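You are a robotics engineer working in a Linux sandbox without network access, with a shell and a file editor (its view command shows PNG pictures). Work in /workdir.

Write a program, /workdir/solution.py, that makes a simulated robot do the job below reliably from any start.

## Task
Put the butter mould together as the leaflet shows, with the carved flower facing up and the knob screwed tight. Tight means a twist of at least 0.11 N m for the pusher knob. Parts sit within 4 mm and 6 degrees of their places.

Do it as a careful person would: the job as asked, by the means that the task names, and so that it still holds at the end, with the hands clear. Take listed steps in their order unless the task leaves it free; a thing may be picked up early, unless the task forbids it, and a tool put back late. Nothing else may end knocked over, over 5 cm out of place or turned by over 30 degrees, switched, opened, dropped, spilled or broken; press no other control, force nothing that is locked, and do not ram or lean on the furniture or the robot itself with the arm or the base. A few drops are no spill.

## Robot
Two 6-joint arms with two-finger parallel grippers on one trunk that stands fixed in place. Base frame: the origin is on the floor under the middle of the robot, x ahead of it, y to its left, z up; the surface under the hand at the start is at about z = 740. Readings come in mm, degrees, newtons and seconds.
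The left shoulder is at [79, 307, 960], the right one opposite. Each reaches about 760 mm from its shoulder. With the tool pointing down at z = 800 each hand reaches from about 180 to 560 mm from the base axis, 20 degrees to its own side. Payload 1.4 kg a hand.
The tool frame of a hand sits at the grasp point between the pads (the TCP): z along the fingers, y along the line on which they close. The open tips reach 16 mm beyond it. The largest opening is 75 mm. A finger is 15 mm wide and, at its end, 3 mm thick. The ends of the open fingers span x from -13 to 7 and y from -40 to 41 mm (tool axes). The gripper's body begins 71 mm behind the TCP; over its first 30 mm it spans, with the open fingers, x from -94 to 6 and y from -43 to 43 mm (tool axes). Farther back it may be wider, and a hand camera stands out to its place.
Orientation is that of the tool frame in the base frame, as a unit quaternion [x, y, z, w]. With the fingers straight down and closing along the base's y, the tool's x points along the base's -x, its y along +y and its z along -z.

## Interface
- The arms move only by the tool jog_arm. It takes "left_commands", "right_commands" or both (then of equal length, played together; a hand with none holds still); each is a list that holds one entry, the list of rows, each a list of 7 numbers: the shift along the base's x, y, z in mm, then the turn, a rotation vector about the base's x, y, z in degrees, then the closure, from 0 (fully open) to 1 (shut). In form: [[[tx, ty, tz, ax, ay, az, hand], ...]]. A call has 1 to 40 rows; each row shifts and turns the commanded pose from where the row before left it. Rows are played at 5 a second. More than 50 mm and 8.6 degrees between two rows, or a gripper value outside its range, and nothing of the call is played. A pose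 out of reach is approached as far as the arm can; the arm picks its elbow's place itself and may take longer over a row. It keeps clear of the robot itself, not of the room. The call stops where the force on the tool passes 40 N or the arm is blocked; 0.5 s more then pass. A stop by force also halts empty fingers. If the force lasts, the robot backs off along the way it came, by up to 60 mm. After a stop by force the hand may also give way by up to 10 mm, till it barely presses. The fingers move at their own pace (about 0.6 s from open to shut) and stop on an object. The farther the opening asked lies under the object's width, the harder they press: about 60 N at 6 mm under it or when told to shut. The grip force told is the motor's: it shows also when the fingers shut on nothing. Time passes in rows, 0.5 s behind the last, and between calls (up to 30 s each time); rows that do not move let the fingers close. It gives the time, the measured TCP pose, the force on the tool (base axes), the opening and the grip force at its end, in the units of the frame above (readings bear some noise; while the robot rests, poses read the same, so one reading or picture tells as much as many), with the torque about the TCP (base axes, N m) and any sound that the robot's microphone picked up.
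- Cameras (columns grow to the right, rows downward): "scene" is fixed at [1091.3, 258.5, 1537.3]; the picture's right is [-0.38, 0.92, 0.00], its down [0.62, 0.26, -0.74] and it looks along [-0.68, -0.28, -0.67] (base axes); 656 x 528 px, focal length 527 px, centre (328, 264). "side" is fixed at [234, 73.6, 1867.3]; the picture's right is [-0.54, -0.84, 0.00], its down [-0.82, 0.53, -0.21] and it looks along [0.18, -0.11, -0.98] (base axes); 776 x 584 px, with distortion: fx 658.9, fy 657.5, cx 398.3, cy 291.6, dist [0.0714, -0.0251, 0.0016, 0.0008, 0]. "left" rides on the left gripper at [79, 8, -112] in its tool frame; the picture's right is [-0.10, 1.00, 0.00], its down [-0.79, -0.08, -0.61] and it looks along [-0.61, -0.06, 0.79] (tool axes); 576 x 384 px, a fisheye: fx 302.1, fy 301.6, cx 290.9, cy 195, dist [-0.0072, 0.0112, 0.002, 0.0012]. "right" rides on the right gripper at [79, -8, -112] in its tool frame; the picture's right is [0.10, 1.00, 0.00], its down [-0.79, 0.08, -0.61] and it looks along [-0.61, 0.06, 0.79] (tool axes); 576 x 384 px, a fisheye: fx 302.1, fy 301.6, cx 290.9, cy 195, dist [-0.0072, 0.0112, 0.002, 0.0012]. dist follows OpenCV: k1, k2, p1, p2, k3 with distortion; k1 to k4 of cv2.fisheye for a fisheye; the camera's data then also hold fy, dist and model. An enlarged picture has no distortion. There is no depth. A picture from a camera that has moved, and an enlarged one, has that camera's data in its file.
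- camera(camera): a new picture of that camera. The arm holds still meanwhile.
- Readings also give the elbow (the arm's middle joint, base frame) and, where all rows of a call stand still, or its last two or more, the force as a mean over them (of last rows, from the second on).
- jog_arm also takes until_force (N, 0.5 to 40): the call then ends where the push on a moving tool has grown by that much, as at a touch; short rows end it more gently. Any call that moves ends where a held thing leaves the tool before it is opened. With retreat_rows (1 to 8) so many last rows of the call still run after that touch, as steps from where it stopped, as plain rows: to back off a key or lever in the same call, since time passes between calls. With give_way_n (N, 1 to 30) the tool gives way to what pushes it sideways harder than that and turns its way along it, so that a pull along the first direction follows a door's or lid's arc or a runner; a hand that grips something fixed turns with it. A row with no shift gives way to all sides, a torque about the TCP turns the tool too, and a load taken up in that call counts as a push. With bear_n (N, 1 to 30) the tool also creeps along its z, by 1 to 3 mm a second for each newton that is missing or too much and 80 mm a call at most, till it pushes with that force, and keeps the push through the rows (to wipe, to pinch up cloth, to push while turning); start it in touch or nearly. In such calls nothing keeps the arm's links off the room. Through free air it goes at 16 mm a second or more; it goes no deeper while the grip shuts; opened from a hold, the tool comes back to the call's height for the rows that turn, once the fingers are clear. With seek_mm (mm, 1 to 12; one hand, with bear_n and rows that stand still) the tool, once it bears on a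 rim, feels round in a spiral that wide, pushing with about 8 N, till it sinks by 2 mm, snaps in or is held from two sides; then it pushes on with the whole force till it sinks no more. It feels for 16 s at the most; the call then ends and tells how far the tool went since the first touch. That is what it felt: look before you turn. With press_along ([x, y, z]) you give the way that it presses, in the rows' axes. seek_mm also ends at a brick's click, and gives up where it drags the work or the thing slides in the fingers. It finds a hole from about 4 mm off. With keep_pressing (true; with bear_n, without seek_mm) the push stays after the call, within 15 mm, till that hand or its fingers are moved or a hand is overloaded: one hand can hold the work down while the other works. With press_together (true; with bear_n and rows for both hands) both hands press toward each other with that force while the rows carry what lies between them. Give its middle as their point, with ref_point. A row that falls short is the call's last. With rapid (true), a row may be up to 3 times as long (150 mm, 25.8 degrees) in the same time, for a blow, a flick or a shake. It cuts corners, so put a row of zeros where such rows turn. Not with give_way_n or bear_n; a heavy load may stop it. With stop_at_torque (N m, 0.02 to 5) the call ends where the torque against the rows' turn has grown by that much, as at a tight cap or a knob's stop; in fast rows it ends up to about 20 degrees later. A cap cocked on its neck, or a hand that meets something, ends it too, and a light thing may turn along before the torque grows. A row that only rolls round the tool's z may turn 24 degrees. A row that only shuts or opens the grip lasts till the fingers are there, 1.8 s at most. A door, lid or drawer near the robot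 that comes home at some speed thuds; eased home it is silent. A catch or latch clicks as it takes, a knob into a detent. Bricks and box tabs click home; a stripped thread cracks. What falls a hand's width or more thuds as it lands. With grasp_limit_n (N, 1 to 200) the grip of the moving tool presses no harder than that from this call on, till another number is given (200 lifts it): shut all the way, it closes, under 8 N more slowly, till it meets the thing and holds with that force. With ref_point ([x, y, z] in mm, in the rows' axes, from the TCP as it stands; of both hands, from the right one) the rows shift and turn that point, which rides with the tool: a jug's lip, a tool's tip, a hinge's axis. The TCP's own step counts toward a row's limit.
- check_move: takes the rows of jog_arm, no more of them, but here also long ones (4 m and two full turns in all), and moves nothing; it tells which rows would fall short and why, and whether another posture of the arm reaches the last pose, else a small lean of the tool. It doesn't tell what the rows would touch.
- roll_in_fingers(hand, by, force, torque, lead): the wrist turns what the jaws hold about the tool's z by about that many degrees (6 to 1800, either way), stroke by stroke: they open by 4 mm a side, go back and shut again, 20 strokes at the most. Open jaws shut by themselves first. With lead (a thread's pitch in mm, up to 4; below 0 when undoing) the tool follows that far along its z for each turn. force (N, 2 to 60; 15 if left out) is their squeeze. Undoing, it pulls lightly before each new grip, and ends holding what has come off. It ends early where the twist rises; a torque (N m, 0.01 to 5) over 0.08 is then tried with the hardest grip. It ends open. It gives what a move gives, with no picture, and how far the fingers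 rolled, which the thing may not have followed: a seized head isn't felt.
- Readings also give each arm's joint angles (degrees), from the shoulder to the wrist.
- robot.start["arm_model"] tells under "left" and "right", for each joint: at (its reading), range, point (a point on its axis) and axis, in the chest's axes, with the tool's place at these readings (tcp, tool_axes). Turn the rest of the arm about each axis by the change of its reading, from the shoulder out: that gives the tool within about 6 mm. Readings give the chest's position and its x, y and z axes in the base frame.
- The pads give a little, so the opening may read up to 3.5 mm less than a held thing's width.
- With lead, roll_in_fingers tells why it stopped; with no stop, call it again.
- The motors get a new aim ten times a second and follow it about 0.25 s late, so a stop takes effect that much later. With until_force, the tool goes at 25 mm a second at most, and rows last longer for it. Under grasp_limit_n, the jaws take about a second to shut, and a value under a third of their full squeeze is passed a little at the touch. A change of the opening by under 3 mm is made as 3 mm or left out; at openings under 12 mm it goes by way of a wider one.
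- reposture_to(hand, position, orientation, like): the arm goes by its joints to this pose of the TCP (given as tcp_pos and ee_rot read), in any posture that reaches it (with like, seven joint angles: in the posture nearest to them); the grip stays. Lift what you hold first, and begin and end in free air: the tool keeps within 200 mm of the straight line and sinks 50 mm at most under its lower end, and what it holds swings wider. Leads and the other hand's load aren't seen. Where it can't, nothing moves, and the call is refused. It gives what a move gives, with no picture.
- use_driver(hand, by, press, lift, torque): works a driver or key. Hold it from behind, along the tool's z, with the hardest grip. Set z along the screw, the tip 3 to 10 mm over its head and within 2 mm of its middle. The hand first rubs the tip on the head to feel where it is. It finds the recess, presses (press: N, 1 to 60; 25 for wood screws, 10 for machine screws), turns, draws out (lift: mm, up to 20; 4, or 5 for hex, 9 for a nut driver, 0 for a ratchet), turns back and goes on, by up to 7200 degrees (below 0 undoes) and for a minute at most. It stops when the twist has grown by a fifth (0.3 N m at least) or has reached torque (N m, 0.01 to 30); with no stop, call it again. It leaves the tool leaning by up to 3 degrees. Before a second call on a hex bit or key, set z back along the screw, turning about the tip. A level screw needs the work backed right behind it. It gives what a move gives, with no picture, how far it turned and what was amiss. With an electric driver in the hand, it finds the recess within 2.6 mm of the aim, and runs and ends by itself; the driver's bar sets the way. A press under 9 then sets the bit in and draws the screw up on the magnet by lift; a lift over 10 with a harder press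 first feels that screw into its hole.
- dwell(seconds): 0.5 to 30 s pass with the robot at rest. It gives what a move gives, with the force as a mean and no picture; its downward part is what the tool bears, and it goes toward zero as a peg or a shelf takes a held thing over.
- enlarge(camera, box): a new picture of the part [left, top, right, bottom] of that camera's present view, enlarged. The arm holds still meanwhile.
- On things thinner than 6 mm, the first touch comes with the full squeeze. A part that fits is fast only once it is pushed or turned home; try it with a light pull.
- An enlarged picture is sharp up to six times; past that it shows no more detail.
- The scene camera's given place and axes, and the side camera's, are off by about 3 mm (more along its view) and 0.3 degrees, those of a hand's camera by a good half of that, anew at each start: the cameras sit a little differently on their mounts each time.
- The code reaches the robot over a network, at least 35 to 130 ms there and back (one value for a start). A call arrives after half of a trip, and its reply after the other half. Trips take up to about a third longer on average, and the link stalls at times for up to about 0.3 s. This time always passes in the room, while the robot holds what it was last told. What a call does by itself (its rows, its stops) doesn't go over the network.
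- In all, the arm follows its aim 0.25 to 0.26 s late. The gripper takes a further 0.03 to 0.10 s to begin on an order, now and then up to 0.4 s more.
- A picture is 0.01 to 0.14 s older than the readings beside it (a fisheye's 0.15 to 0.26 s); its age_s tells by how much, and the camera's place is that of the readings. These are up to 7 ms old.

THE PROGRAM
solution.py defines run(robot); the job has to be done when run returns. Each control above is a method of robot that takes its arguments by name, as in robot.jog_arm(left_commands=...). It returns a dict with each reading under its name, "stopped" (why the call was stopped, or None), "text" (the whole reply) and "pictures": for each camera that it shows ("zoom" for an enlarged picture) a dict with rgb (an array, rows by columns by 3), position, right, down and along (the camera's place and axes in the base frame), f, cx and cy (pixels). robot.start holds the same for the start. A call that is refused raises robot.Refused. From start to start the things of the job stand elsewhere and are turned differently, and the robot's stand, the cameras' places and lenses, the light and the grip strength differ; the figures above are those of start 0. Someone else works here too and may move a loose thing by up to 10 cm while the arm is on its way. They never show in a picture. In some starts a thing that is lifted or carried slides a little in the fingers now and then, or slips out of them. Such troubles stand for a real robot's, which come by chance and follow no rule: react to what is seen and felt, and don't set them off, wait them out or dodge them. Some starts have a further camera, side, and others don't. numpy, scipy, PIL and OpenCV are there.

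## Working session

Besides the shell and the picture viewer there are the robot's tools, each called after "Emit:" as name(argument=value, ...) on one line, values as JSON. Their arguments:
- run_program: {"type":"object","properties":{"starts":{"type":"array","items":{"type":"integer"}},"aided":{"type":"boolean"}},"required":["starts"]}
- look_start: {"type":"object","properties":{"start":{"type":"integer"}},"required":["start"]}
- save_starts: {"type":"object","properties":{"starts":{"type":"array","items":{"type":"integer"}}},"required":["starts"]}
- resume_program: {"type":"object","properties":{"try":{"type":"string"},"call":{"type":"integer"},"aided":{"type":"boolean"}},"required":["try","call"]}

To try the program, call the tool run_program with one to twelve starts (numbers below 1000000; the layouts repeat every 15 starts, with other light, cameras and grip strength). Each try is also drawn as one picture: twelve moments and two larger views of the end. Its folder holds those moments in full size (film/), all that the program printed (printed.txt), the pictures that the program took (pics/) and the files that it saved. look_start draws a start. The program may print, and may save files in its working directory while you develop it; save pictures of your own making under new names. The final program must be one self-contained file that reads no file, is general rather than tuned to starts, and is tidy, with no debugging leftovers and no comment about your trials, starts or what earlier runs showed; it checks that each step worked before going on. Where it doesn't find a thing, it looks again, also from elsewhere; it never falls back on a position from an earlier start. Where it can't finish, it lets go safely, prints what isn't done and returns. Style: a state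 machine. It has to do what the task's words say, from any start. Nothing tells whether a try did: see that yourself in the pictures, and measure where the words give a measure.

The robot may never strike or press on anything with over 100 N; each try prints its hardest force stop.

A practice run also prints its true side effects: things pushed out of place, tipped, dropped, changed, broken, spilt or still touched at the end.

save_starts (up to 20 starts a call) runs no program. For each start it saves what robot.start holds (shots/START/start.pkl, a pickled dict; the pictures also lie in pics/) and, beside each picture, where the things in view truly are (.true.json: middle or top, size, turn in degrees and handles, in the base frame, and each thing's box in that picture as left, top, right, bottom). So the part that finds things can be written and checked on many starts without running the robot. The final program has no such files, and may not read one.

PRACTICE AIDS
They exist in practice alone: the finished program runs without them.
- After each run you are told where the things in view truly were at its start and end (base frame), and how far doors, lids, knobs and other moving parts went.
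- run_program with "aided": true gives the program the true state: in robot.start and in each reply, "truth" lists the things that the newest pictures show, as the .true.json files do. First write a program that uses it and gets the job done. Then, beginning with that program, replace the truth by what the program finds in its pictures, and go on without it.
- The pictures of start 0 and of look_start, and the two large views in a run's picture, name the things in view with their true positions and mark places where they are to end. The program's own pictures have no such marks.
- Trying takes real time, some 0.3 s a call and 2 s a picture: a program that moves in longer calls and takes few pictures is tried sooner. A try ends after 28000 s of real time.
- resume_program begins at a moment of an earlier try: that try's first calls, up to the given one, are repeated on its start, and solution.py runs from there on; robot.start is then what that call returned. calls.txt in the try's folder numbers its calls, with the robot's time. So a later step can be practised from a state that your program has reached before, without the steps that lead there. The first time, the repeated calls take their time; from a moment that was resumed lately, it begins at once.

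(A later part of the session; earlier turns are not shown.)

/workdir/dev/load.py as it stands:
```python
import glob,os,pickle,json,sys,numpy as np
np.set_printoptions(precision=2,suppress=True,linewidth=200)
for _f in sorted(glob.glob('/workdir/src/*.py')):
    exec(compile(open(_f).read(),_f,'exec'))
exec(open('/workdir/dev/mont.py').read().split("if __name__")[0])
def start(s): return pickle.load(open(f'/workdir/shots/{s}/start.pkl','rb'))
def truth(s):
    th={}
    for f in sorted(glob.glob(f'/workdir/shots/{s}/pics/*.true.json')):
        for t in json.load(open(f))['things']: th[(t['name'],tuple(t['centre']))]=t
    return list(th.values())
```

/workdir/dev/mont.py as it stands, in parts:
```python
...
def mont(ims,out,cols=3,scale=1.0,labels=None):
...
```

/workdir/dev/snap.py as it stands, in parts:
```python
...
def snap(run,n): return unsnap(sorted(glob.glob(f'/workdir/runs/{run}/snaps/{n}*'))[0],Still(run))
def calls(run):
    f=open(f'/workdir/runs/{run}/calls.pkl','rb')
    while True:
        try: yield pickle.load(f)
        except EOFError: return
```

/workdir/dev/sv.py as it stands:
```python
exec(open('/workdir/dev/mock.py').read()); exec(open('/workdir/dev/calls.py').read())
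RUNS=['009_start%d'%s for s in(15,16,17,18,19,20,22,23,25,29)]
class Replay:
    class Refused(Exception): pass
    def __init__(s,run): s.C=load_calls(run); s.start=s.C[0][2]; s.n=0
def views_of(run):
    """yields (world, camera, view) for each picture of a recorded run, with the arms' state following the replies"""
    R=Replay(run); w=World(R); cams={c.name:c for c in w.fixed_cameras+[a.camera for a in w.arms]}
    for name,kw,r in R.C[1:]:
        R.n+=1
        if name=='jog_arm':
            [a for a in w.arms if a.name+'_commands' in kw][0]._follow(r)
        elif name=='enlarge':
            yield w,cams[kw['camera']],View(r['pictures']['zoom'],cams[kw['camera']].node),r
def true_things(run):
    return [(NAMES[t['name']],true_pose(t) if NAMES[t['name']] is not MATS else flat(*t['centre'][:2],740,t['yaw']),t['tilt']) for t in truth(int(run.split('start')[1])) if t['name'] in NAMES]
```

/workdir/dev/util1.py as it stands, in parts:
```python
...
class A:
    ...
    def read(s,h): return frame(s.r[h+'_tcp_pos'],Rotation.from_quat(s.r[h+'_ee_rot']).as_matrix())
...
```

```bash
cd /workdir && cat dev/debug.py dev/exp8.py dev/build.py && ls runs/022_start67 runs/022_start67/ov | head -80
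```

```text
import pickle,time,os
np.set_printoptions(precision=1,suppress=True,linewidth=200)
NAMES={'butter mould base':BASE,'carved flower plate':PLATE,'grooved side board':SIDE,'end board':END,'tie bar':TIE,'butter pusher':PUSHER,'pusher knob':KNOB,'mould parts board':MATS,'mould fittings board':MATS}
def true_pose(t):
    k=NAMES[t['name']]
    T=flat(t['centre'][0],t['centre'][1],t['centre'][2]-t['size'][2]/2,t['yaw']+(90 if k in(END,TIE) else 0))
    if k is MATS: T[2,3]=740
    return T
LOGF=open('log.txt','w')
def log(*a): print(*a,file=LOGF,flush=True)
class Rec:
    def __init__(s,robot):
        s.robot=robot; s.Refused=robot.Refused; s.start=robot.start; s.n=0; s.f=open('calls.pkl','wb'); s.truth={}; s.t0=time.time(); s.keep('start',{},s.start)
    def keep(s,name,kw,r):
        pickle.dump((name,kw,r),s.f); s.f.flush()
        if 'truth' in r: s.last_truth=r['truth']
    def __getattr__(s,name):
        def call(**kw):
            s.n+=1
            r=getattr(s.robot,name)(**kw); s.keep(name,kw,r)
            if name not in('enlarge','camera'):
                h=kw.get('hand') or ('left' if 'left_commands' in kw else 'right')
                rows=kw.get(h+'_commands',[[]])[0]
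                extra=[l for l in r['text'].split('\n') if not l.startswith(('clock','left','right','chest'))]
                log('   #%d %s %s %d rows %s'%(s.n,name,h[0],len(rows),np.sum(rows,0)[:6] if rows else ''),{k:v for k,v in kw.items() if 'commands' not in k} or '','t',r.get('clock'),'p',r.get(h+'_tcp_pos'),'F',r.get(h+'_force'),'w',r.get(h+'_width'),r.get(h+'_finger_force'),r['stopped'] or '',' '.join(extra)[:400])
            return r
        return call
def overlay(view,nodes):
    im=np.clip(view.rgb[...,::-1]*1.2,0,255).astype(np.uint8).copy()
    for t in traces_of(view,nodes):
        for uv,h in zip(t.uv,t.hits()):
            cv2.circle(im,tuple(np.round(uv*16).astype(int)),14,(0,255,0) if h>0.35 else (255,0,255),-1,cv2.LINE_AA,4)
    return im
def p6(T): return np.r_[T[:3,3],turn_of(T[:3,:3])]
def truth_of(w,thing):
    ts=[t for t in getattr(w.robot,'last_truth',[]) if NAMES.get(t['name']) is thing.kind]
    if not ts: return None
    mid=apply(thing.pose,(0,0,thing.kind.size[2]/2))
    return min(ts,key=lambda t:np.linalg.norm(mid-t['centre']))
def terr(w,thing):
    t=truth_of(w,thing)
    if t is None: return ''
    mid=apply(thing.pose,(0,0,thing.kind.size[2]/2))
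    return 'err%s y%.0f t%.0f/%.0f'%(mid-t['centre'],wrap(yaw_of(thing.pose)-yaw_of(true_pose(t)),thing.kind.period or 1e-3),tilt_of(thing.pose),t['tilt'])
_lock=World.lock; QUIET=[0]
def lock(self,views,root,*a,**k):
    before=root.value; t0=time.time()
    s,n=_lock(self,views,root,*a,**k)
    if QUIET[0] or not views: return s,n
    cams=[[c.name for c in self.fixed_cameras+[a.camera for a in self.arms] if c.node is v.camera][0] for v in views]
    log('     @%d %-11s %-6s'%(views[-1].n,'+'.join(c[:2] for c in cams),root.kind.name[:6]),'none' if s is None else '%.2f/%d'%(s,n),'d',offset(root.value,before),terr(self,root),'%.1fs'%(time.time()-t0))
    os.makedirs('ov',exist_ok=True)
    for view,cam in zip(views,cams):
        view.drawn=list(dict.fromkeys(getattr(view,'drawn',[])+self.family(root)))
        cv2.imwrite('ov/%03d_%s.jpg'%(view.n,cam),overlay(view,view.drawn),[cv2.IMWRITE_JPEG_QUALITY,88])
    return s,n
World.lock=lock
_view=Camera.view
def view(self,points):
    v=_view(self,points)
    if v: v.n=self.robot.n
    return v
Camera.view=view
_attempt=Finder.attempt
def attempt(self,thing,*a):
    thing.merit=m=_attempt(self,thing,*a); return m
Finder.attempt=attempt
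_search=Finder.search
def search(self,sweeps):
    QUIET[0]=1; before=self.world.missing; _search(self,sweeps); QUIET[0]=0
    log('  FOUND',[(t.kind.name[:5],round(getattr(t,'merit',0),2),t.pose[:3,3].round().tolist()) for t in before if t.found],'missing',[t.kind.name for t in self.world.missing])
Finder.search=search
_misfit=Job.misfit
def misfit(self):
    m=_misfit(self); w=self.world; a,b=truth_of(w,self.move.part),truth_of(w,w.base); ex=''
    if a and b:
        k=self.move.part.kind; B=true_pose(b)
        if abs(wrap(yaw_of(B)-yaw_of(w.base.pose)))>90: B=B@spin(0,0,180)
        ex='true %s'%(apply(inv(self.move.goal)@inv(B),a['centre'])-(0,0,k.size[2]/2))
    log('  misfit',np.array(m),p6(inv(self.move.goal)@inv(w.base.pose)@self.move.part.pose),ex); return m
Job.misfit=misfit
def gdesc(g): return 'yaw%.0f tilt%.0f sh%.0f z%.0f skew%.0f'%(yaw_of(g.pose),np.degrees(np.arcsin(g.pose[2,0])),apply(g.pose,(-1,0,6))[0],g.pose[2,3],offset(g.taking,g.pose)[3:].sum())
def registry():
    G=globals(); reg={('c',k):v for k,v in G.items() if isinstance(v,type) and v.__module__==Job.__module__}
    for k in (BASE,PLATE,SIDE,END,TIE,PUSHER,KNOB,MATS):
        reg['k',k.name]=k; reg['s',k.name]=k.shape
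        for i,g in enumerate(GRIPS.get(k,[])): reg['g',k.name,i]=g
    reg['p']=PALM
    for k,v in FINGERS.items(): reg['f',k]=v
    return reg
def snapshot(job,name):
    robot=job.world.robot; ids={id(v):k for k,v in registry().items()}; ids[id(robot)]='robot'; ids[id(job.finder)]='finder'
    for k,v in robot.start['pictures'].items(): ids[id(v)]=('pic',k)
    for a in job.world.arms: a.reply=None
    class P(pickle.Pickler):
        def persistent_id(s,o): return ids.get(id(o))
    os.makedirs('snaps',exist_ok=True)
    with open('snaps/%03d_%s.pkl'%(robot.n,name),'wb') as f: P(f).dump(job)
def unsnap(path,robot):
    reg=registry(); reg['robot']=robot; reg['finder']=None
    for k,v in robot.start['pictures'].items(): reg['pic',k]=v
    class U(pickle.Unpickler):
        def persistent_load(s,k): return reg[k]
    job=U(open(path,'rb')).load(); job.finder=Finder(job.world); return job
def traced(name):
    f=getattr(Job,name)
    def g(self):
        m=self.move; robot=self.world.robot
        log('== %s fitted=%d n=%d real=%d'%(name,len(self.fitted),robot.n,time.time()-robot.t0),(m.part.kind.name,m.arm.name,gdesc(m.grip),'seat' if m.seated else 'spot',np.r_[m.goal[:2,3],yaw_of(m.goal)]) if m and name=='approach' else '')
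        snapshot(self,name)
        if len(self.fitted)>=STOP[0] or time.time()-robot.t0>STOP[1]: print('dev stop'); return None
        try: return f(self)
        except Mishap:
            import traceback; log('MISHAP',[(fr.name,fr.lineno) for fr in traceback.extract_tb(__import__('sys').exc_info()[2])][1:]); raise
    g.__name__=name; setattr(Job,name,g)
STOP=[99,7000]; RESUME=None
_src=open('/workdir/src/j_job.py').read()
for _n in __import__('re').findall(r'def (\w+)\(self\)',_src[_src.index('# ---- the states'):]): traced(_n)
def run(robot):
    rec=Rec(robot)
    if RESUME:
        import glob
        path=glob.glob('/workdir/runs/%s/snaps/%s*'%RESUME)[0]; first=pickle.load(open(path.split('/snaps')[0]+'/calls.pkl','rb'))
        rec.start=first[2]; rec.f.seek(0); rec.f.truncate(); rec.keep(*first); rec.n=int(RESUME[1][:3])
        job=unsnap(path,rec); job.run(getattr(job,os.path.basename(path)[4:-4]))
    else:
        job=Job(rec); job.run(job.survey)
# stage a fall: the first board of each kind is let go, leaning, on its way
STAGED=set(); _carry=Job.carry
def carry(self):
    kind=self.move.part.kind; arm=self.move.arm
    if kind in BOARDS and kind not in STAGED:
        STAGED.add(kind); rng=np.random.default_rng(int(abs(arm.read[0,3])*100))
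        poses=self.planner.route(arm,self.planner.aloft(arm,self.over(0),TABLE+190))
        k=int(rng.integers(5,9)); self.glide(arm,poses[:k]); part=self.move.part
        for sign in rng.permutation([-1,1]):
            T=part.pose@frame((0,0,30))@spin(22*sign,0,0)@frame((0,0,-30))@inv(part.value)
            if arm.room(T)>2: self.slide(arm,T,20); break
        log('STAGED FALL',kind.name,p6(part.pose)); arm.set_fingers(50); arm.set_fingers(0); raise Mishap
    return _carry(self)
Job.carry=carry
# python3 dev/build.py [tail files...]  -> solution.py
import glob,sys
s=''.join(open(f).read() for f in sorted(glob.glob('/workdir/src/*.py')))
for f in sys.argv[1:]: s+='\n\n'+open(f).read()
open('/workdir/solution.py','w').write(s)
compile(s,'solution.py','exec')
runs/022_start67:
calls.pkl
calls.txt
film
film.png
log.txt
ov
pics
printed.txt
snaps
solution.py

runs/022_start67/ov:
010_right.jpg
012_right.jpg
014_right.jpg
017_right.jpg
019_right.jpg
020_scene.jpg
022_right.jpg
023_scene.jpg
025_right.jpg
027_right.jpg
029_right.jpg
031_right.jpg
034_right.jpg
037_left.jpg
039_left.jpg
041_left.jpg
044_left.jpg
054_left.jpg
056_left.jpg
058_left.jpg
061_left.jpg
063_left.jpg
064_scene.jpg
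066_left.jpg
067_scene.jpg
069_left.jpg
070_scene.jpg
072_left.jpg
074_left.jpg
075_scene.jpg
077_left.jpg
079_left.jpg
081_left.jpg
084_left.jpg
087_right.jpg
089_right.jpg
091_right.jpg
094_right.jpg
096_right.jpg
097_scene.jpg
099_right.jpg
100_scene.jpg
106_left.jpg
107_side.jpg
108_scene.jpg
```

```bash
cd /workdir && cut -c1-220 runs/022_start67/log.txt | sed -n '95,200p'
```

```text
     @64 le+sc       side b 0.78/2 d [ 0.2 -0.  -0.1  0.1  0.1  0.1] err[ 3.3 -1.7  0.2] y0 t1/1 1.1s
== align fitted=1 n=64 real=286 
  misfit [103.3   6.6   0.7] [ -5.6   3.3 102.2   0.1   0.7  -0.1] true [ -5.3   2.6 102.5]
   #65 jog_arm l 5 rows [  0.1  -5.9 -17.8  -0.8  -0.2   0.6]  t 134.4 p [363.6, -207.7, 892.7] F [1.4, -0.6, 0.7] w 15.5 56.7  
     @67 le+sc       base b 0.87/2 d [-0.   0.1  0.   0.   0.  -0. ] err[ 2.6 -1.8  0.4] y0 t0/0 0.9s
     @67 le+sc       side b 0.77/2 d [ 0.  0. -0. -0.  0.  0.] err[ 2.6 -1.4  0.7] y0 t0/1 1.7s
  misfit [84.3  3.9  0.4] [-2.8  2.4 83.8  0.3  0.3 -0.2] true [-2.2  2.1 83.5]
   #68 jog_arm l 6 rows [-0.7 -3.3  1.3 -0.4  0.1  0.2]  t 138.8 p [361.1, -211.7, 892.9] F [0.4, -1.2, 0.6] w 15.5 57.2  
     @69 le          base b 0.88/1 d [ 0.  0. -0. -0.  0.  0.] err[ 2.6 -1.8  0.4] y0 t0/0 0.3s
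     @69 le          side b 0.72/0 d [-0.4  0.1 -0.2 -0.  -0.3  0.1] err[ 3.  -1.6  0.4] y0 t0/0 0.7s
     @70 le+sc       base b 0.88/2 d [ 0.   0.1  0.  -0.   0.  -0. ] err[ 2.6 -1.7  0.4] y0 t0/0 0.5s
     @70 le+sc       side b 0.77/2 d [ 0.1  0.  -0.1  0.   0.  -0. ] err[ 2.9 -1.4  0.1] y0 t0/0 1.4s
  misfit [84.2  2.3  0.2] [-0.3 -2.2 84.2 -0.2 -0.  -0.1] true [-0.1 -2.5 84.5]
   #71 jog_arm l 6 rows [ 2.8  1.   0.9  0.2 -0.4 -0.1]  t 143.9 p [363.9, -211.4, 894.0] F [-0.4, 0.9, 0.7] w 15.5 56.7  
     @72 le          base b 0.86/1 d [ 0.3  0.2  0.  -0.   0.   0. ] err[ 2.9 -1.6  0.4] y0 t0/0 0.3s
     @72 le          side b 0.69/1 d [-0.2 -0.  -0.  -0.1 -0.2  0. ] err[ 3.3 -1.1  0.4] y0 t0/0 0.7s
  misfit [85.9  2.1  0.3] [ 1.1 -1.5 85.5  0.  -0.3 -0.2] true [ 1.3 -2.1 85.5]
   #73 jog_arm l 6 rows [ 1.   1.4 -0.5  0.3  0.2  0.2]  t 147.0 p [365.9, -210.8, 894.9] F [-0.9, -0.7, 1.7] w 15.5 57.1  
     @75 le+sc       base b 0.88/2 d [ 0.   0.1  0.   0.   0.  -0. ] err[ 3.  -1.5  0.4] y0 t0/0 1.0s
     @75 le+sc       side b 0.79/2 d [ 0.2 -0.  -0.   0.   0.1  0. ] err[ 3.6 -0.8  0.2] y0 t0/0 2.8s
  misfit [86.5  1.3  0.2] [ 1.2 -0.2 86.2  0.1  0.2 -0.1] true [ 1.8 -1.2 86.5]
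== insert fitted=1 n=75 real=329 
   #76 jog_arm l 26 rows [ -1.2   0.8 -11.3  -0.3   0.2   0.3]  t 155.5 p [364.8, -209.1, 881.4] F [-2.8, 4.5, -1.3] w 15.5 57.1  
     @77 le          base b 0.88/1 d [-0.6 -0.4  0.   0.   0.  -0.1] err[ 2.4 -2.   0.5] y0 t0/0 0.3s
     @77 le          side b 0.75/1 d [-0.4  0.  -0.1 -0.  -0.3  0. ] err[ 2.7 -2.2  0.8] y0 t1/0 0.8s
  misfit [73.7  0.7  0.7] [-0.3  0.4 72.8  0.  -0.7  0.1] true [-0.9  0.2 72.5]
   #78 jog_arm l 8 rows [ -0.1  -1.  -29.8   0.6   0.3  -0.1]  t 159.0 p [365.2, -209.4, 853.9] F [0.0, 0.3, 1.1] w 15.5 57.3  
     @79 le          base b 0.86/1 d [ 0.2  0.1 -0.  -0.  -0.   0.1] err[ 2.5 -2.   0.4] y0 t0/0 0.3s
     @79 le          side b 0.72/1 d [-0.1  0.   0.1 -0.  -0.   0.1] err[ 3.  -1.4  0.7] y0 t0/1 0.6s
  misfit [45.9  0.7  0.2] [-0.5  0.4 45.7 -0.   0.2  0.1] true [-0.  -0.2 45.5]
   #80 jog_arm l 12 rows [ -0.3  -0.6 -47.3  -0.1  -0.1  -0.1]  t 163.2 p [365.0, -210.9, 808.8] F [-1.4, 2.5, 4.4] w 15.5 56.5  
     @81 le          base b 0.85/1 d [-0.3 -0.8 -0.   0.   0.   0.1] err[ 2.2 -2.8  0.4] y0 t0/0 0.3s
     @81 le          side b 0.69/1 d [0.3 0.  0.1 0.  0.3 0.1] err[ 1.9 -1.7  1. ] y0 t0/0 0.7s
  misfit [1.4 0.6 0.3] [-0.1  0.5  1.1  0.   0.2 -0.1] true [1.3 0.2 0.5]
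== release fitted=1 n=81 real=368 
   #82 jog_arm l 4 rows [0. 0. 0. 0. 0. 0.] {'grasp_limit_n': 200} t 166.1 p [365.7, -212.2, 807.0] F [1.1, -1.1, 0.2] w 23.5 0.1  
   #83 jog_arm l 7 rows [ 0.1 -0.3 47.5 -0.1 -0.1 -0. ]  t 168.1 p [365.6, -213.7, 851.6] F [1.1, -1.0, -2.5] w 23.5 0.0  
== inspect fitted=2 n=83 real=374 
     @84 le          base b 0.81/1 d [-0.7 -0.5  0.  -0.  -0.  -0.2] err[ 1.5 -3.2  0.4] y0 t0/0 0.8s
     @84 le          side b 0.81/1 d [-0.1  0.   0.1  0.   0.   0. ] err[ 1.  -2.1  0.4] y0 t0/0 0.1s
  misfit [0.8 0.4 0.3] [-0.1  0.2  0.5 -0.1  0.2 -0.1] true [1.3 0.2 0.5]
== choose fitted=2 n=84 real=377 
== approach fitted=2 n=84 real=386 ('side board', 'right', 'yaw48 tilt-0 sh0 z30 skew0', 'spot', array([266.,  15., 120.]))
   #85 jog_arm l 31 rows [-230.8  752.7  143.1    0.1   33.6  133.6]  t 184.5 p [135.0, 540.8, 997.7] F [0.7, 1.2, -0.7] w 23.5 0.1  
   #86 jog_arm r 27 rows [ 358.6  614.6 -126.4  -25.8  -27.8   67.1]  t 190.6 p [495.6, 86.0, 876.2] F [-4.7, -7.5, -0.8] w 75.0 0.0  
     @87 ri          side b 0.97/1 d [ 0.1  0.1  0.  -0.   0.  -0. ] err[ 2.2 -0.6  0.1] y-0 t90/90 0.4s
== descend fitted=2 n=87 real=412 
   #88 jog_arm r 7 rows [ -0.3  -4.6 -88.9  -0.6   0.    0.2]  t 193.2 p [495.5, 80.1, 786.1] F [-2.1, -3.5, 2.0] w 75.0 0.2  
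     @89 ri          side b 0.79/1 d [ 0.1  0.2 -0.   0.   0.  -0. ] err[ 2.3 -0.4  0.1] y-0 t90/90 0.4s
   #90 jog_arm r 5 rows [  0.7   4.7 -21.2   0.5   0.2  -0.2]  t 195.4 p [495.3, 83.0, 766.1] F [-1.5, -1.5, 0.9] w 75.0 0.1  
     @91 ri          side b 0.63/1 d [ 0.  0. -0.  0. -0.  0.] err[ 2.4 -0.3  0.1] y-0 t90/90 0.5s
== grasp fitted=2 n=91 real=423 
   #92 jog_arm r 4 rows [0. 0. 0. 0. 0. 0.] {'grasp_limit_n': 200} t 197.7 p [496.7, 83.9, 765.7] F [0.8, -0.4, 1.5] w 59.2 56.9  
== lift fitted=2 n=92 real=426 
   #93 jog_arm r 5 rows [-0.2 -0.3 26.8 -0.  -0.  -0. ]  t 199.3 p [495.4, 82.4, 788.2] F [3.0, 5.5, -2.7] w 59.2 56.6  
     @94 ri          side b 0.76/1 d [ 0.   0.  -0.8 -0.1  0.  -0.4] err[ 3.6 -1.   0.6] y-0 t89/90 0.8s
== carry fitted=2 n=94 real=433 
   #95 jog_arm r 25 rows [-248.8  -94.2  120.1   50.3   78.6  -36.9]  t 206.1 p [249.3, -12.6, 909.5] F [-1.5, 0.0, -0.2] w 59.2 57.0  
     @96 ri          base b none d [0. 0. 0. 0. 0. 0.] err[ 1.6 -3.   0.4] y0 t0/0 0.0s
     @96 ri          side b 0.71/1 d [-0.  -0.  -0.1  0.  -0.   0.1] err[ 3.9 -0.7  1.6] y-7 t90/90 0.7s
     @97 ri+sc       base b 0.78/1 d [ 0.6  0.3 -0.  -0.1 -0.1  0.2] err[ 2.1 -2.7  0.4] y0 t0/0 0.4s
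     @97 ri+sc       side b 0.80/2 d [-0.  -0.   0.   0.  -0.   0.1] err[ 3.4 -0.8  1.9] y-8 t90/90 1.5s
== put_down fitted=2 n=97 real=453 
   #98 jog_arm r 6 rows [ -2.9   1.2 -55.6   1.7   0.2   0.7]  t 211.2 p [245.9, -10.8, 855.8] F [0.3, -0.7, 0.1] w 59.2 56.9  
     @100 ri+sc       side b 0.87/2 d [-0.  -0.  -0.1  0.  -0.   0. ] err[ 2.8 -0.3  2.8] y-30 t90/90 1.8s
   #101 jog_arm r 6 rows [ -0.    0.1 -19.1   0.2   0.3  -0. ]  t 215.1 p [244.6, -7.9, 840.6] F [0.2, -1.5, 4.3] w 59.2 56.6  
== release fitted=2 n=101 real=471 
   #102 jog_arm r 4 rows [0. 0. 0. 0. 0. 0.] {'grasp_limit_n': 200} t 217.2 p [244.7, -7.9, 840.9] F [0.0, -0.4, 0.0] w 75.0 0.1  
   #103 jog_arm r 11 rows [ 28.7 -47.1  60.5   0.2  -0.3  -0.2]  t 220.0 p [275.0, -55.8, 897.4] F [0.3, 0.4, -2.0] w 75.0 0.1  
== choose fitted=2 n=103 real=480 
== approach fitted=2 n=103 real=483 ('side board', 'left', 'yaw0 tilt55 sh0 z19 skew0', 'spot', array([280.,  40.,  90.]))
   #104 jog_arm r 19 rows [-137.9 -473.7  102.6  -36.1  -18.2  -18.3]  t 227.6 p [138.1, -529.4, 1000.5] F [0.0, -2.3, -0.1] w 75.0 0.1  
   #105 jog_arm l 20 rows [ 147.6 -509.6  -95.7  -23.2   20.1  -45.9]  t 232.3 p [282.9, 31.3, 902.1] F [-3.0, 0.6, 0.3] w 34.4 0.0  
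     @106 le          side b 0.21/0 d [0. 0. 0. 0. 0. 0.] err[-30.5  63.9  45. ] y-178 t90/90 0.8s
     @107 le+si       side b 0.50/0 d [0. 0. 0. 0. 0. 0.] err[-30.5  63.9  45. ] y-178 t90/90 0.8s
     @108 le+si+sc    side b 0.27/-1 d [0. 0. 0. 0. 0. 0.] err[-30.5  63.9  45. ] y-178 t90/90 0.5s
== search fitted=2 n=108 real=506 
  FOUND [] missing ['side board']
   #112 jog_arm l 20 rows [-149.6  508.4   94.    23.   -20.5   45.5]  t 251.1 p [134.1, 537.5, 995.7] F [0.7, 2.7, 1.1] w 34.4 0.1  
  FOUND [] missing ['side board']
   #119 jog_arm r 22 rows [100.6 515.3 -27.6  -1.   -5.8 129.1]  t 277.0 p [238.0, -14.1, 973.6] F [0.0, -1.3, -1.2] w 75.0 0.0  
  FOUND [] missing ['side board']
   #121 jog_arm r 9 rows [ 121.9 -130.2    0.7   -0.1    0.5  -30.2]  t 282.6 p [360.2, -144.5, 973.3] F [3.1, 1.7, 0.9] w 75.0 0.1  
  FOUND [] missing ['side board']
   #123 jog_arm r 11 rows [  62.5 -246.2   -9.9    1.   -10.3  -42.4]  t 287.1 p [419.9, -390.5, 962.6] F [0.2, -0.5, -0.1] w 75.0 0.1  
  FOUND [] missing ['side board']
   #125 jog_arm r 13 rows [-281.9 -138.1   37.    14.    13.8  -56.3]  t 292.1 p [140.1, -530.9, 1000.1] F [1.3, -2.4, 0.2] w 75.0 0.0  
   #126 jog_arm l 17 rows [ 308.6 -330.2  -32.5    9.7  -16.3  -83.9]  t 296.2 p [443.3, 208.6, 963.4] F [-2.7, 0.7, 0.0] w 34.4 0.0  
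  FOUND [] missing ['side board']
   #128 jog_arm l 17 rows [-310.4  330.6   32.7   -8.8   17.1   83.9]  t 302.3 p [132.5, 535.9, 994.3] F [0.7, 1.9, 0.1] w 34.4 0.0  
   #129 jog_arm r 19 rows [345.8 370.8 -55.5 -13.  -22.7  90.1]  t 306.8 p [482.6, -158.1, 946.2] F [-2.9, -1.8, -0.8] w 75.0 0.0  
  FOUND [] missing ['side board']
   #131 jog_arm r 19 rows [-346.  -372.    53.6   13.    24.6  -90. ]  t 313.3 p [140.6, -531.0, 997.4] F [0.1, -0.1, -0.6] w 75.0 0.1  
   #132 jog_arm l 19 rows [ 171.  -452.4  -58.1   -0.3   -0.6 -111.7]  t 317.8 p [299.7, 86.5, 939.8] F [-2.5, 2.6, -1.2] w 34.4 0.1  
  FOUND [] missing ['side board']
== give_up fitted=2 n=133 real=661 
   #134 jog_arm l 4 rows [0. 0. 0. 0. 0. 0.] {'grasp_limit_n': 200} t 321.9 p [300.5, 85.8, 940.1] F [-2.6, 2.3, -1.3] w 42.4 0.1  
   #135 jog_arm l 3 rows [0. 0. 0. 0. 0. 0.]  t 323.1 p [300.5, 85.8, 940.1] F [-1.6, 2.7, -1.8] w 42.4 0.0  
   #136 jog_arm l 19 rows [-166.9  454.2   56.1    0.7    0.3  111.6]  t 327.7 p [136.7, 539.0, 994.5] F [0.5, 2.4, 1.1] w 42.4 0.1  
```

```bash
cd /workdir && cat dev/mont.py && python3 - <<'E'
import cv2,numpy as np
fs=['099_right','100_scene','106_left','107_side','108_scene']
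ims=[cv2.resize(cv2.imread('runs/022_start67/ov/%s.jpg'%f),(500,420)) for f in fs]
ims.append(np.zeros_like(ims[0]))
cv2.imwrite('tmp/m.png',np.vstack([np.hstack(ims[:3]),np.hstack(ims[3:])]))
E
```

```text
import cv2,numpy as np,sys
def mont(ims,out,cols=3,scale=1.0,labels=None):
    ims=[cv2.imread(i) if isinstance(i,str) else i for i in ims]
    H=max(i.shape[0] for i in ims); W=max(i.shape[1] for i in ims)
    rows=(len(ims)+cols-1)//cols
    M=np.zeros((rows*H,min(cols,len(ims))*W,3),np.uint8)
    for k,i in enumerate(ims):
        y,x=k//cols*H,k%cols*W
        M[y:y+i.shape[0],x:x+i.shape[1]]=i
        if labels: cv2.putText(M,str(labels[k]),(x+4,y+16),0,0.55/min(scale,1),(0,255,255),1 if scale>0.7 else 2)
    if scale!=1: M=cv2.resize(M,None,fx=scale,fy=scale,interpolation=cv2.INTER_AREA if scale<1 else cv2.INTER_CUBIC)
    cv2.imwrite(out,M)
if __name__=='__main__':
    fs=sys.argv[4:]
    mont(fs,sys.argv[1],int(sys.argv[2]),float(sys.argv[3]),[f.split('/')[-1][:-4] for f in fs])
```

View /workdir/tmp/m.png

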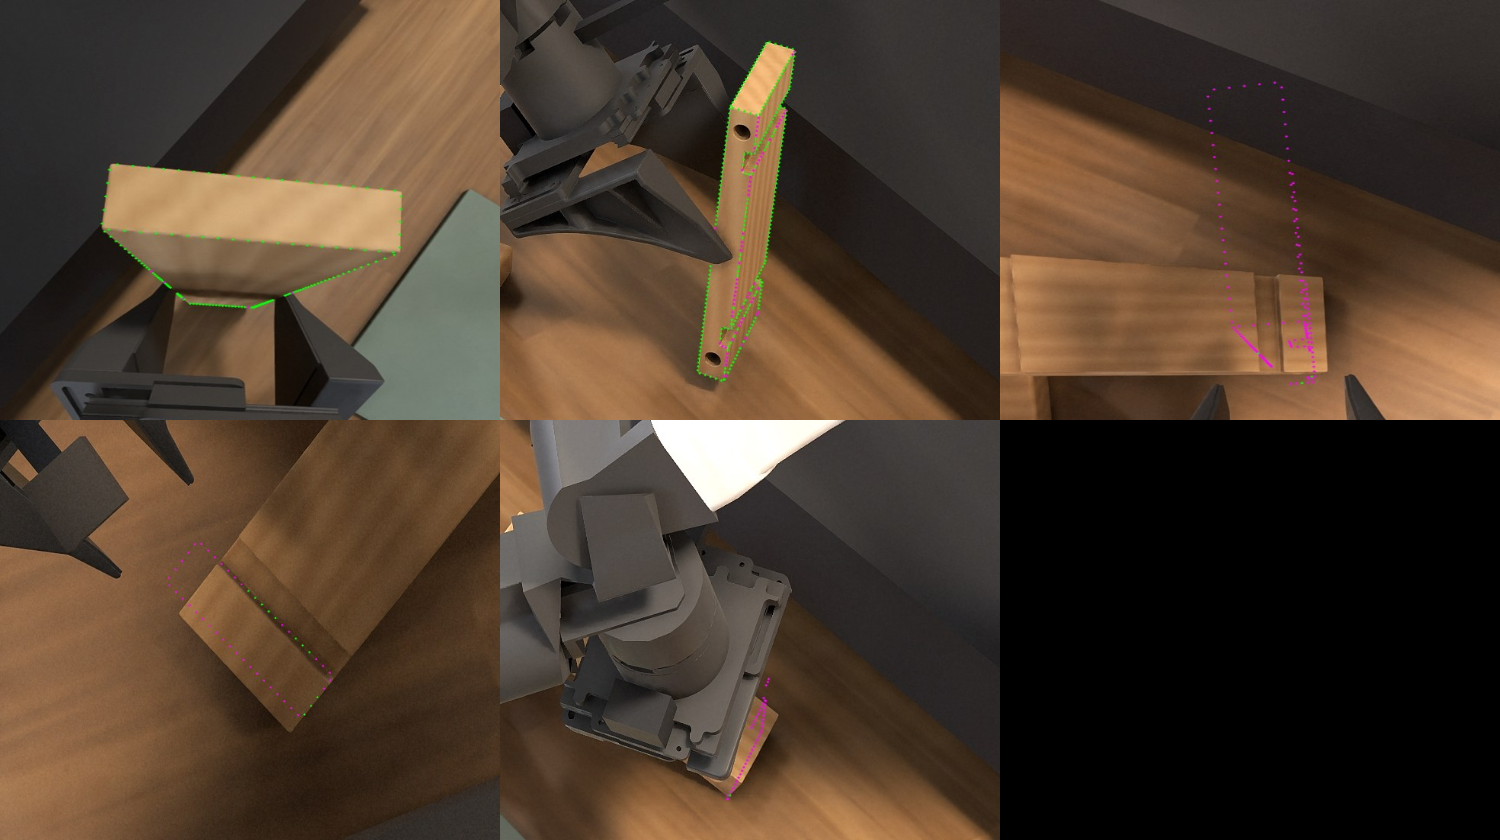

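```bash
cd /workdir && grep -n -A32 'STAGED FALL end' runs/022_start72/log.txt | cut -c1-200; echo; grep -n -A14 'STAGED FALL' runs/022_start69/log.txt | cut -c1-200; cat runs/022_start69/printed.txt runs/022_start72/printed.txt; ls runs/022_start72/pics | tail -70 | head -30
```

```text
240:STAGED FALL end board [ 403.6 -320.2  870.8  -21.4   -4.9   24.3]
241-   #151 jog_arm r 4 rows [0. 0. 0. 0. 0. 0.] {'grasp_limit_n': 200} t 307.7 p [389.7, -301.7, 921.2] F [2.6, 0.7, 0.4] w 50.1 0.1  heard: thud
242-   #152 jog_arm r 4 rows [0. 0. 0. 0. 0. 0.] {'grasp_limit_n': 200} t 309.4 p [391.0, -302.0, 922.1] F [-1.0, 0.1, -1.3] w 0.0 45.4  
243-== recover fitted=3 n=152 real=668 
244-   #153 jog_arm r 4 rows [0. 0. 0. 0. 0. 0.] {'grasp_limit_n': 200} t 311.0 p [391.0, -301.9, 922.0] F [-0.2, 0.1, -0.1] w 18.9 0.1  
245-== choose fitted=3 n=153 real=670 
246-== search fitted=3 n=153 real=670 
247-  FOUND [('end b', np.float64(0.74), [495.0, -302.0, 752.0])] missing []
248-== choose fitted=3 n=156 real=678 
249-== approach fitted=3 n=156 real=691 ('end board', 'right', 'yaw180 tilt-10 sh-5 z59 skew0', 'seat', array([-61.5,   0. ,  90. ]))
250-   #157 jog_arm r 9 rows [  3.9 -66.9 -39.7  19.2  15.1 -22. ]  t 329.5 p [395.1, -369.4, 882.4] F [-3.8, 0.8, -0.9] w 30.0 0.0  
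251-     @158 ri          end bo 0.42/-1 d [0. 0. 0. 0. 0. 0.] err[ 0.   1.6 -0.3] y-0 t0/12 0.4s
252-     @159 ri+sc       end bo 0.29/0 d [0. 0. 0. 0. 0. 0.] err[ 0.   1.6 -0.3] y-0 t0/12 0.6s
253-     @160 ri+sc+si    end bo 0.40/0 d [0. 0. 0. 0. 0. 0.] err[ 0.   1.6 -0.3] y-0 t0/12 0.5s
254-== search fitted=3 n=160 real=714 
255-  FOUND [('end b', np.float64(0.61), [405.0, -382.0, 749.0])] missing []
256-== choose fitted=3 n=163 real=721 
257-== approach fitted=3 n=163 real=735 ('end board', 'right', 'yaw180 tilt-10 sh-5 z59 skew0', 'seat', array([-61.5,   0. ,  90. ]))
258-   #164 jog_arm r 5 rows [  0.7 -11.2  -0.7   0.1  -0.2   0.2]  t 349.2 p [396.5, -380.1, 881.6] F [-1.5, 0.8, 0.5] w 30.0 0.1  
259-     @165 ri          end bo 0.55/0 d [0. 0. 0. 0. 0. 0.] err[ 0.9 -9.3 -0. ] y-0 t0/12 0.2s
260-     @166 ri+sc       end bo 0.37/0 d [0. 0. 0. 0. 0. 0.] err[ 0.9 -9.3 -0. ] y-0 t0/12 0.4s
261-     @167 ri+sc+si    end bo 0.41/0 d [0. 0. 0. 0. 0. 0.] err[ 0.9 -9.3 -0. ] y-0 t0/12 0.3s
262-== search fitted=3 n=167 real=755 
263-  FOUND [('end b', np.float64(0.59), [404.0, -383.0, 749.0])] missing []
264-== choose fitted=3 n=170 real=763 
265-== approach fitted=3 n=170 real=776 ('end board', 'right', 'yaw180 tilt-10 sh-5 z59 skew0', 'seat', array([-61.5,   0. ,  90. ]))
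266-   #171 jog_arm r 5 rows [-0.6 -0.7  0.6  0.  -0.6  0.4]  t 368.0 p [395.2, -380.9, 882.3] F [3.0, -0.7, -0.3] w 30.0 0.1  
267-     @172 ri          end bo 0.54/0 d [0. 0. 0. 0. 0. 0.] err[ 0.4 -9.7 -0. ] y-0 t0/12 0.2s
268-     @173 ri+sc       end bo 0.39/0 d [0. 0. 0. 0. 0. 0.] err[ 0.4 -9.7 -0. ] y-0 t0/12 0.4s
269-     @174 ri+sc+si    end bo 0.44/0 d [0. 0. 0. 0. 0. 0.] err[ 0.4 -9.7 -0. ] y-0 t0/12 0.3s
270-== search fitted=3 n=174 real=799 
271-  FOUND [('end b', np.float64(0.59), [404.0, -383.0, 749.0])] missing []
272-== choose fitted=3 n=177 real=807 

66:STAGED FALL side board [487.3  61.5 873.6   5.   31.2 162.1]
67-   #45 jog_arm l 4 rows [0. 0. 0. 0. 0. 0.] {'grasp_limit_n': 200} t 99.3 p [492.2, 77.2, 920.9] F [-0.8, -1.1, -0.3] w 49.5 0.1  
68-   #46 jog_arm l 4 rows [0. 0. 0. 0. 0. 0.] {'grasp_limit_n': 200} t 101.1 p [491.9, 76.3, 921.0] F [-2.3, 0.3, -1.4] w 0.0 38.5  
69-== recover fitted=1 n=46 real=233 
70-   #47 jog_arm l 4 rows [0. 0. 0. 0. 0. 0.] {'grasp_limit_n': 200} t 102.7 p [491.9, 76.0, 921.1] F [-2.2, 1.6, -0.5] w 23.0 0.1  
71-== choose fitted=1 n=47 real=235 
72-== search fitted=1 n=47 real=235 
73-  FOUND [] missing ['side board']
74-   #51 jog_arm l 21 rows [-356.3  467.    78.6    3.4   35.6   81.8]  t 115.5 p [138.1, 541.9, 999.2] F [0.6, 2.7, 0.8] w 23.0 0.0  
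75-  FOUND [] missing ['side board']
76-   #58 jog_arm l 19 rows [ 284.4 -451.8  -32.3    6.9  -16.7 -100.6]  t 133.9 p [420.5, 90.7, 969.0] F [-3.7, 1.8, -1.7] w 23.0 0.1  
77-  FOUND [] missing ['side board']
78-   #60 jog_arm l 20 rows [-284.6  452.2   31.5   -5.2   16.6  101.2]  t 139.6 p [135.9, 544.6, 999.8] F [0.6, 2.9, 1.0] w 23.0 0.1  
79-   #61 jog_arm r 20 rows [313.2 423.6 -26.4  -6.7  -9.  116.7]  t 144.3 p [369.4, -137.3, 971.8] F [-3.6, -2.6, -1.6] w 60.5 0.1  
80-  FOUND [] missing ['side board']
Not done: fit the side board, fit the side board, fit the end board, fit the end board, fit the tie bar, fit the tie bar, fit the pusher, fit the knob, screw the knob tight
Not done: fit the end board, fit the end board, fit the tie bar, fit the tie bar, fit the pusher, fit the knob, screw the knob tight
219_zoom.json
219_zoom.png
220_zoom.json
220_zoom.png
221_zoom.json
221_zoom.png
222_zoom.json
222_zoom.png
224_zoom.json
224_zoom.png
226_zoom.json
226_zoom.png
227_zoom.json
227_zoom.png
228_zoom.json
228_zoom.png
229_zoom.json
229_zoom.png
230_zoom.json
230_zoom.png
231_zoom.json
231_zoom.png
234_zoom.json
234_zoom.png
235_zoom.json
235_zoom.png
236_zoom.json
236_zoom.png
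237_zoom.json
237_zoom.png
```

```bash
cd /workdir && cat dev/snap.py dev/findcheck.py dev/replay.py
```

```text
# helpers to open a snapshot offline: J=snap('012_start10','314')
exec(open('/workdir/dev/load.py').read())
os.chdir('/tmp'); _d=open('/workdir/dev/debug.py').read()
exec(_d[:_d.index('_lock=World.lock')]); exec(_d[_d.index('def registry'):_d.index('def traced')]); os.chdir('/workdir')
def gdesc(g): return 'yaw%.0f tilt%.0f sh%.0f z%.0f skew%.0f'%(yaw_of(g.pose),np.degrees(np.arcsin(g.pose[2,0])),apply(g.pose,(-1,0,6))[0],g.pose[2,3],offset(g.taking,g.pose)[3:].sum())
class Still:
    def __init__(s,run): s.start=pickle.load(open(f'/workdir/runs/{run}/calls.pkl','rb'))[2]
def snap(run,n): return unsnap(sorted(glob.glob(f'/workdir/runs/{run}/snaps/{n}*'))[0],Still(run))
def calls(run):
    f=open(f'/workdir/runs/{run}/calls.pkl','rb')
    while True:
        try: yield pickle.load(f)
        except EOFError: return
exec(open('/workdir/dev/sv.py').read())
import itertools
for run in [RUNS[int(a)] for a in sys.argv[2:]]:
    t0=time.time(); sweeps=[]
    ys=itertools.cycle([None,280,-110,-500])
    for w,c,v,r in views_of(run):
        if c.arm: break
        y=next(ys)
        if y is not None and c.name in sys.argv[1]: sweeps.append(Finder(w).sweep(v,vec(180,y-215),vec(750,y+215)))
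        if c is w.fixed_cameras[-1] and y==-500: break
    F=Finder(w); F.search(sweeps)
    T=true_things(run)
    def err(kind,pose):
        e=[np.r_[pose[:3,3]-t[:3,3],wrap(yaw_of(pose)-yaw_of(t),kind.period or 1e-3)] for k,t,_ in T if k is kind]
        return min(e,key=lambda d:np.linalg.norm(d[:2]))
    good=lambda e: np.linalg.norm(e[:2])<22 and abs(e[3])<12
    print('==',run,[c.name for c in w.fixed_cameras],'%.0fs'%(time.time()-t0),'missing',[t.kind.name for t in w.missing])
    print('   ',' '.join('%s %.2f%s'%(t.kind.name[:5],getattr(t,'merit',0),'' if good(err(t.kind,t.pose)) else ' BAD'+str(err(t.kind,t.pose))) for t in w.things))
import resource; print('peak MB',resource.getrusage(resource.RUSAGE_SELF).ru_maxrss//1024)
# python3 dev/replay.py run  : replays a try offline with the program that ran it; leaves JOB in /tmp/job.pkl-like state via exec of a probe file
import sys,glob,pickle,os
RUN=glob.glob(f'/workdir/runs/{sys.argv[1]}')[0]
src=open(RUN+'/solution.py').read()
src=src[:src.index('import pickle,time,os')]
exec(src)
np.set_printoptions(precision=1,suppress=True,linewidth=200)
class End(Exception): pass
class Replay:
    class Refused(Exception): pass
    def __init__(s):
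        s.f=open(RUN+'/calls.pkl','rb'); s.start=pickle.load(s.f)[2]; s.n=0
    def __getattr__(s,name):
        if name.startswith('__'): raise AttributeError
        def call(**kw):
            try: n,k,r=pickle.load(s.f)
            except EOFError: raise End
            s.n+=1
            assert n==name,(s.n,n,name)
            return r
        return call
R=Replay(); J=Job(R)
try: J.run()
except End: print('end of record')
print('calls',R.n)
R.f=None
pickle.dump(dict(things=[(t.kind.name,t.found,t.parent is J.world.base,t.pose) for t in J.world.stock],fixtures=[(f.pose,[s.corners for s in f.shape.solids]) for f in J.world.fixtures],arms=[(a.tool.value,a.read) for a in J.world.arms]),open('/tmp/state_%s.pkl'%os.path.basename(RUN),'wb'))
if len(sys.argv)>2: exec(open(sys.argv[2]).read())
```

```bash
cd /workdir && python3 - <<'E'
exec(open('dev/snap.py').read())
exec(open('dev/mont.py').read().split("if __name__")[0])
ims=[];labs=[]
for run,ns in (('022_start72',(154,155,156,158)),('022_start69',(48,49,50,59))):
    for n,(name,kw,r) in enumerate(calls(run)):
        if n in ns and 'pictures' in r and 'zoom' in r['pictures']:
            ims.append(cv2.resize(r['pictures']['zoom']['rgb'][...,::-1],(480,400))); labs.append('%s %d %s'%(run[-2:],n,kw['camera']))
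            if n==ns[-1]: print([(t['name'],t['centre'],t['yaw'],t['tilt']) for t in r['truth'] if 'end' in t['name'] or 'side' in t['name']])
mont(ims,'tmp/m.png',4,0.9,labs)
E
```

```text
[('grooved side board', [351.0, -143.0, 790.0], 151.0, 0), ('end board', [404.0, -373.0, 779.0], -86.0, 12), ('grooved side board', [318.0, -206.0, 790.0], 152.0, 180), ('end board', [503.0, -325.0, 755.0], 103.0, 90)]
[('grooved side board', [484.0, 30.0, 766.0], 162.0, 92), ('end board', [429.0, -382.0, 779.0], -90.0, 0), ('grooved side board', [599.0, 46.0, 757.0], -90.0, 90), ('end board', [429.0, -452.0, 779.0], -90.0, 0)]
```

View /workdir/tmp/m.png

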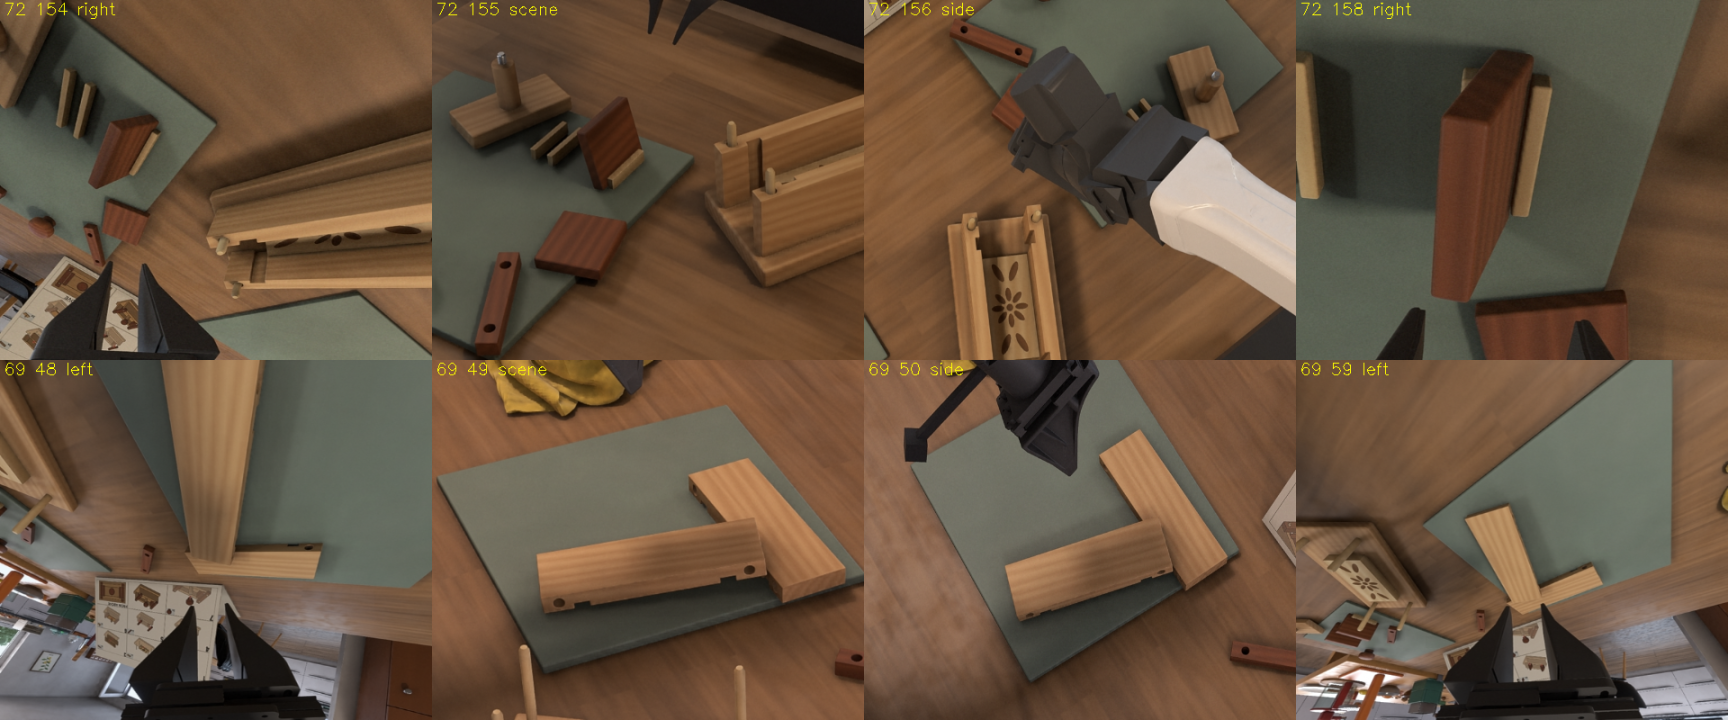

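```bash
cd /workdir && for r in 010_start5 011_start5 012_start11 018_start5; do echo "#### $r"; python3 dev/brief.py $r | cut -c1-200; grep -n -i -E 'left the tool|thud|slip|leaves' runs/$r/log.txt | cut -c1-330; done; grep -l -i -E 'thud' runs/*/log.txt; grep -h -o -E '(left|slip)[^.]{0,60}' runs/*/log.txt | grep -v "left'" | sort | uniq -c | sort -rn | head -20
```

```text
#### 010_start5
## 010_start5 found(many)miss[] STOP#140 MISHAP:carry found(side )miss[]
241:   #140 jog_arm l 18 rows [-289.8 -273.6   91.9   -0.7    2.4    1.7]  t 179.8 p [478.6, 115.4, 863.6] F [0.6, -1.7, -0.7] w 0.0 38.4 stopped in row 7 (left hand): the held thing left the tool; the commanded pose is now the measured one stopped in row 7 (left hand): the held thing left the tool; the commanded pose is now the
#### 011_start5
## 011_start5 
#### 012_start11
## 012_start11 survey@0 found(many)miss[] 
  [8] flowe l yaw-0 tilt-10 z21 seat: carry@17 STOP#18 MISHAP:carry recover@18 search@20 found(flowe)miss[] 
  [23] flowe l yaw-0 tilt-20 z21 seat: carry@32 align@35 insert@40 
  [45] side  l yaw-0 tilt-10 z47 seat: carry@54 align@57 insert@64 
  [73] side  l yaw-0 tilt28 sh-24 z48 seat: carry@82 align@86 insert@96 align@108 insert@113 align@125 insert@130 align@142 insert@152 
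  [161] end b r yaw180 tilt-20 z53 seat: carry@171 align@174 insert@181 
  [190] end b r yaw180 tilt-20 z53 seat: carry@199 align@202 insert@207 
  [218] tie b r yaw180 tilt-0 z19 seat: carry@227 align@230 insert@237 
  [244] tie b r yaw180 tilt-20 z20 seat: carry@253 align@256 insert@259 
  [266] pushe r yaw90 tilt-0 z48 seat: carry@275 align@278 insert@284 
  [291] knob r yaw-120 tilt-0 z27 seat: carry@300 align@303 screw finish@335
19:   #18 jog_arm l 16 rows [-101.8 -240.6   91.1    4.1   -1.2   60.3]  t 51.2 p [399.8, 76.1, 878.6] F [-0.3, 0.0, -1.1] w 0.0 37.0 stopped in row 5 (left hand): the held thing left the tool; the commanded pose is now the measured one stopped in row 5 (left hand): the held thing left the tool; the commanded pose is now the mea
#### 018_start5
## 018_start5 survey@0
runs/022_start64/log.txt
runs/022_start67/log.txt
runs/022_start72/log.txt
    126 left  side b 0
    103 left  base b 0
     22 left  flower 0
      6 left hand): the held thing left the tool; the commanded pose is 
      6 left  side board   0
      5 left_width: 23
      5 left_tcp_pos: [128
      5 left_joint angles: [-73
      5 left_finger_force: 0
      5 left_elbow: [66
      5 left_ee_rot: [-0
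      4 left_moment: [-0
      4 left_force: [0
      2 left_mean force: [-0
      2 left hand): the force on the tool passed its limit at 42 N (the 
      1 left_moment: [0
      1 left_force: [-0
      1 left False [ -1
```

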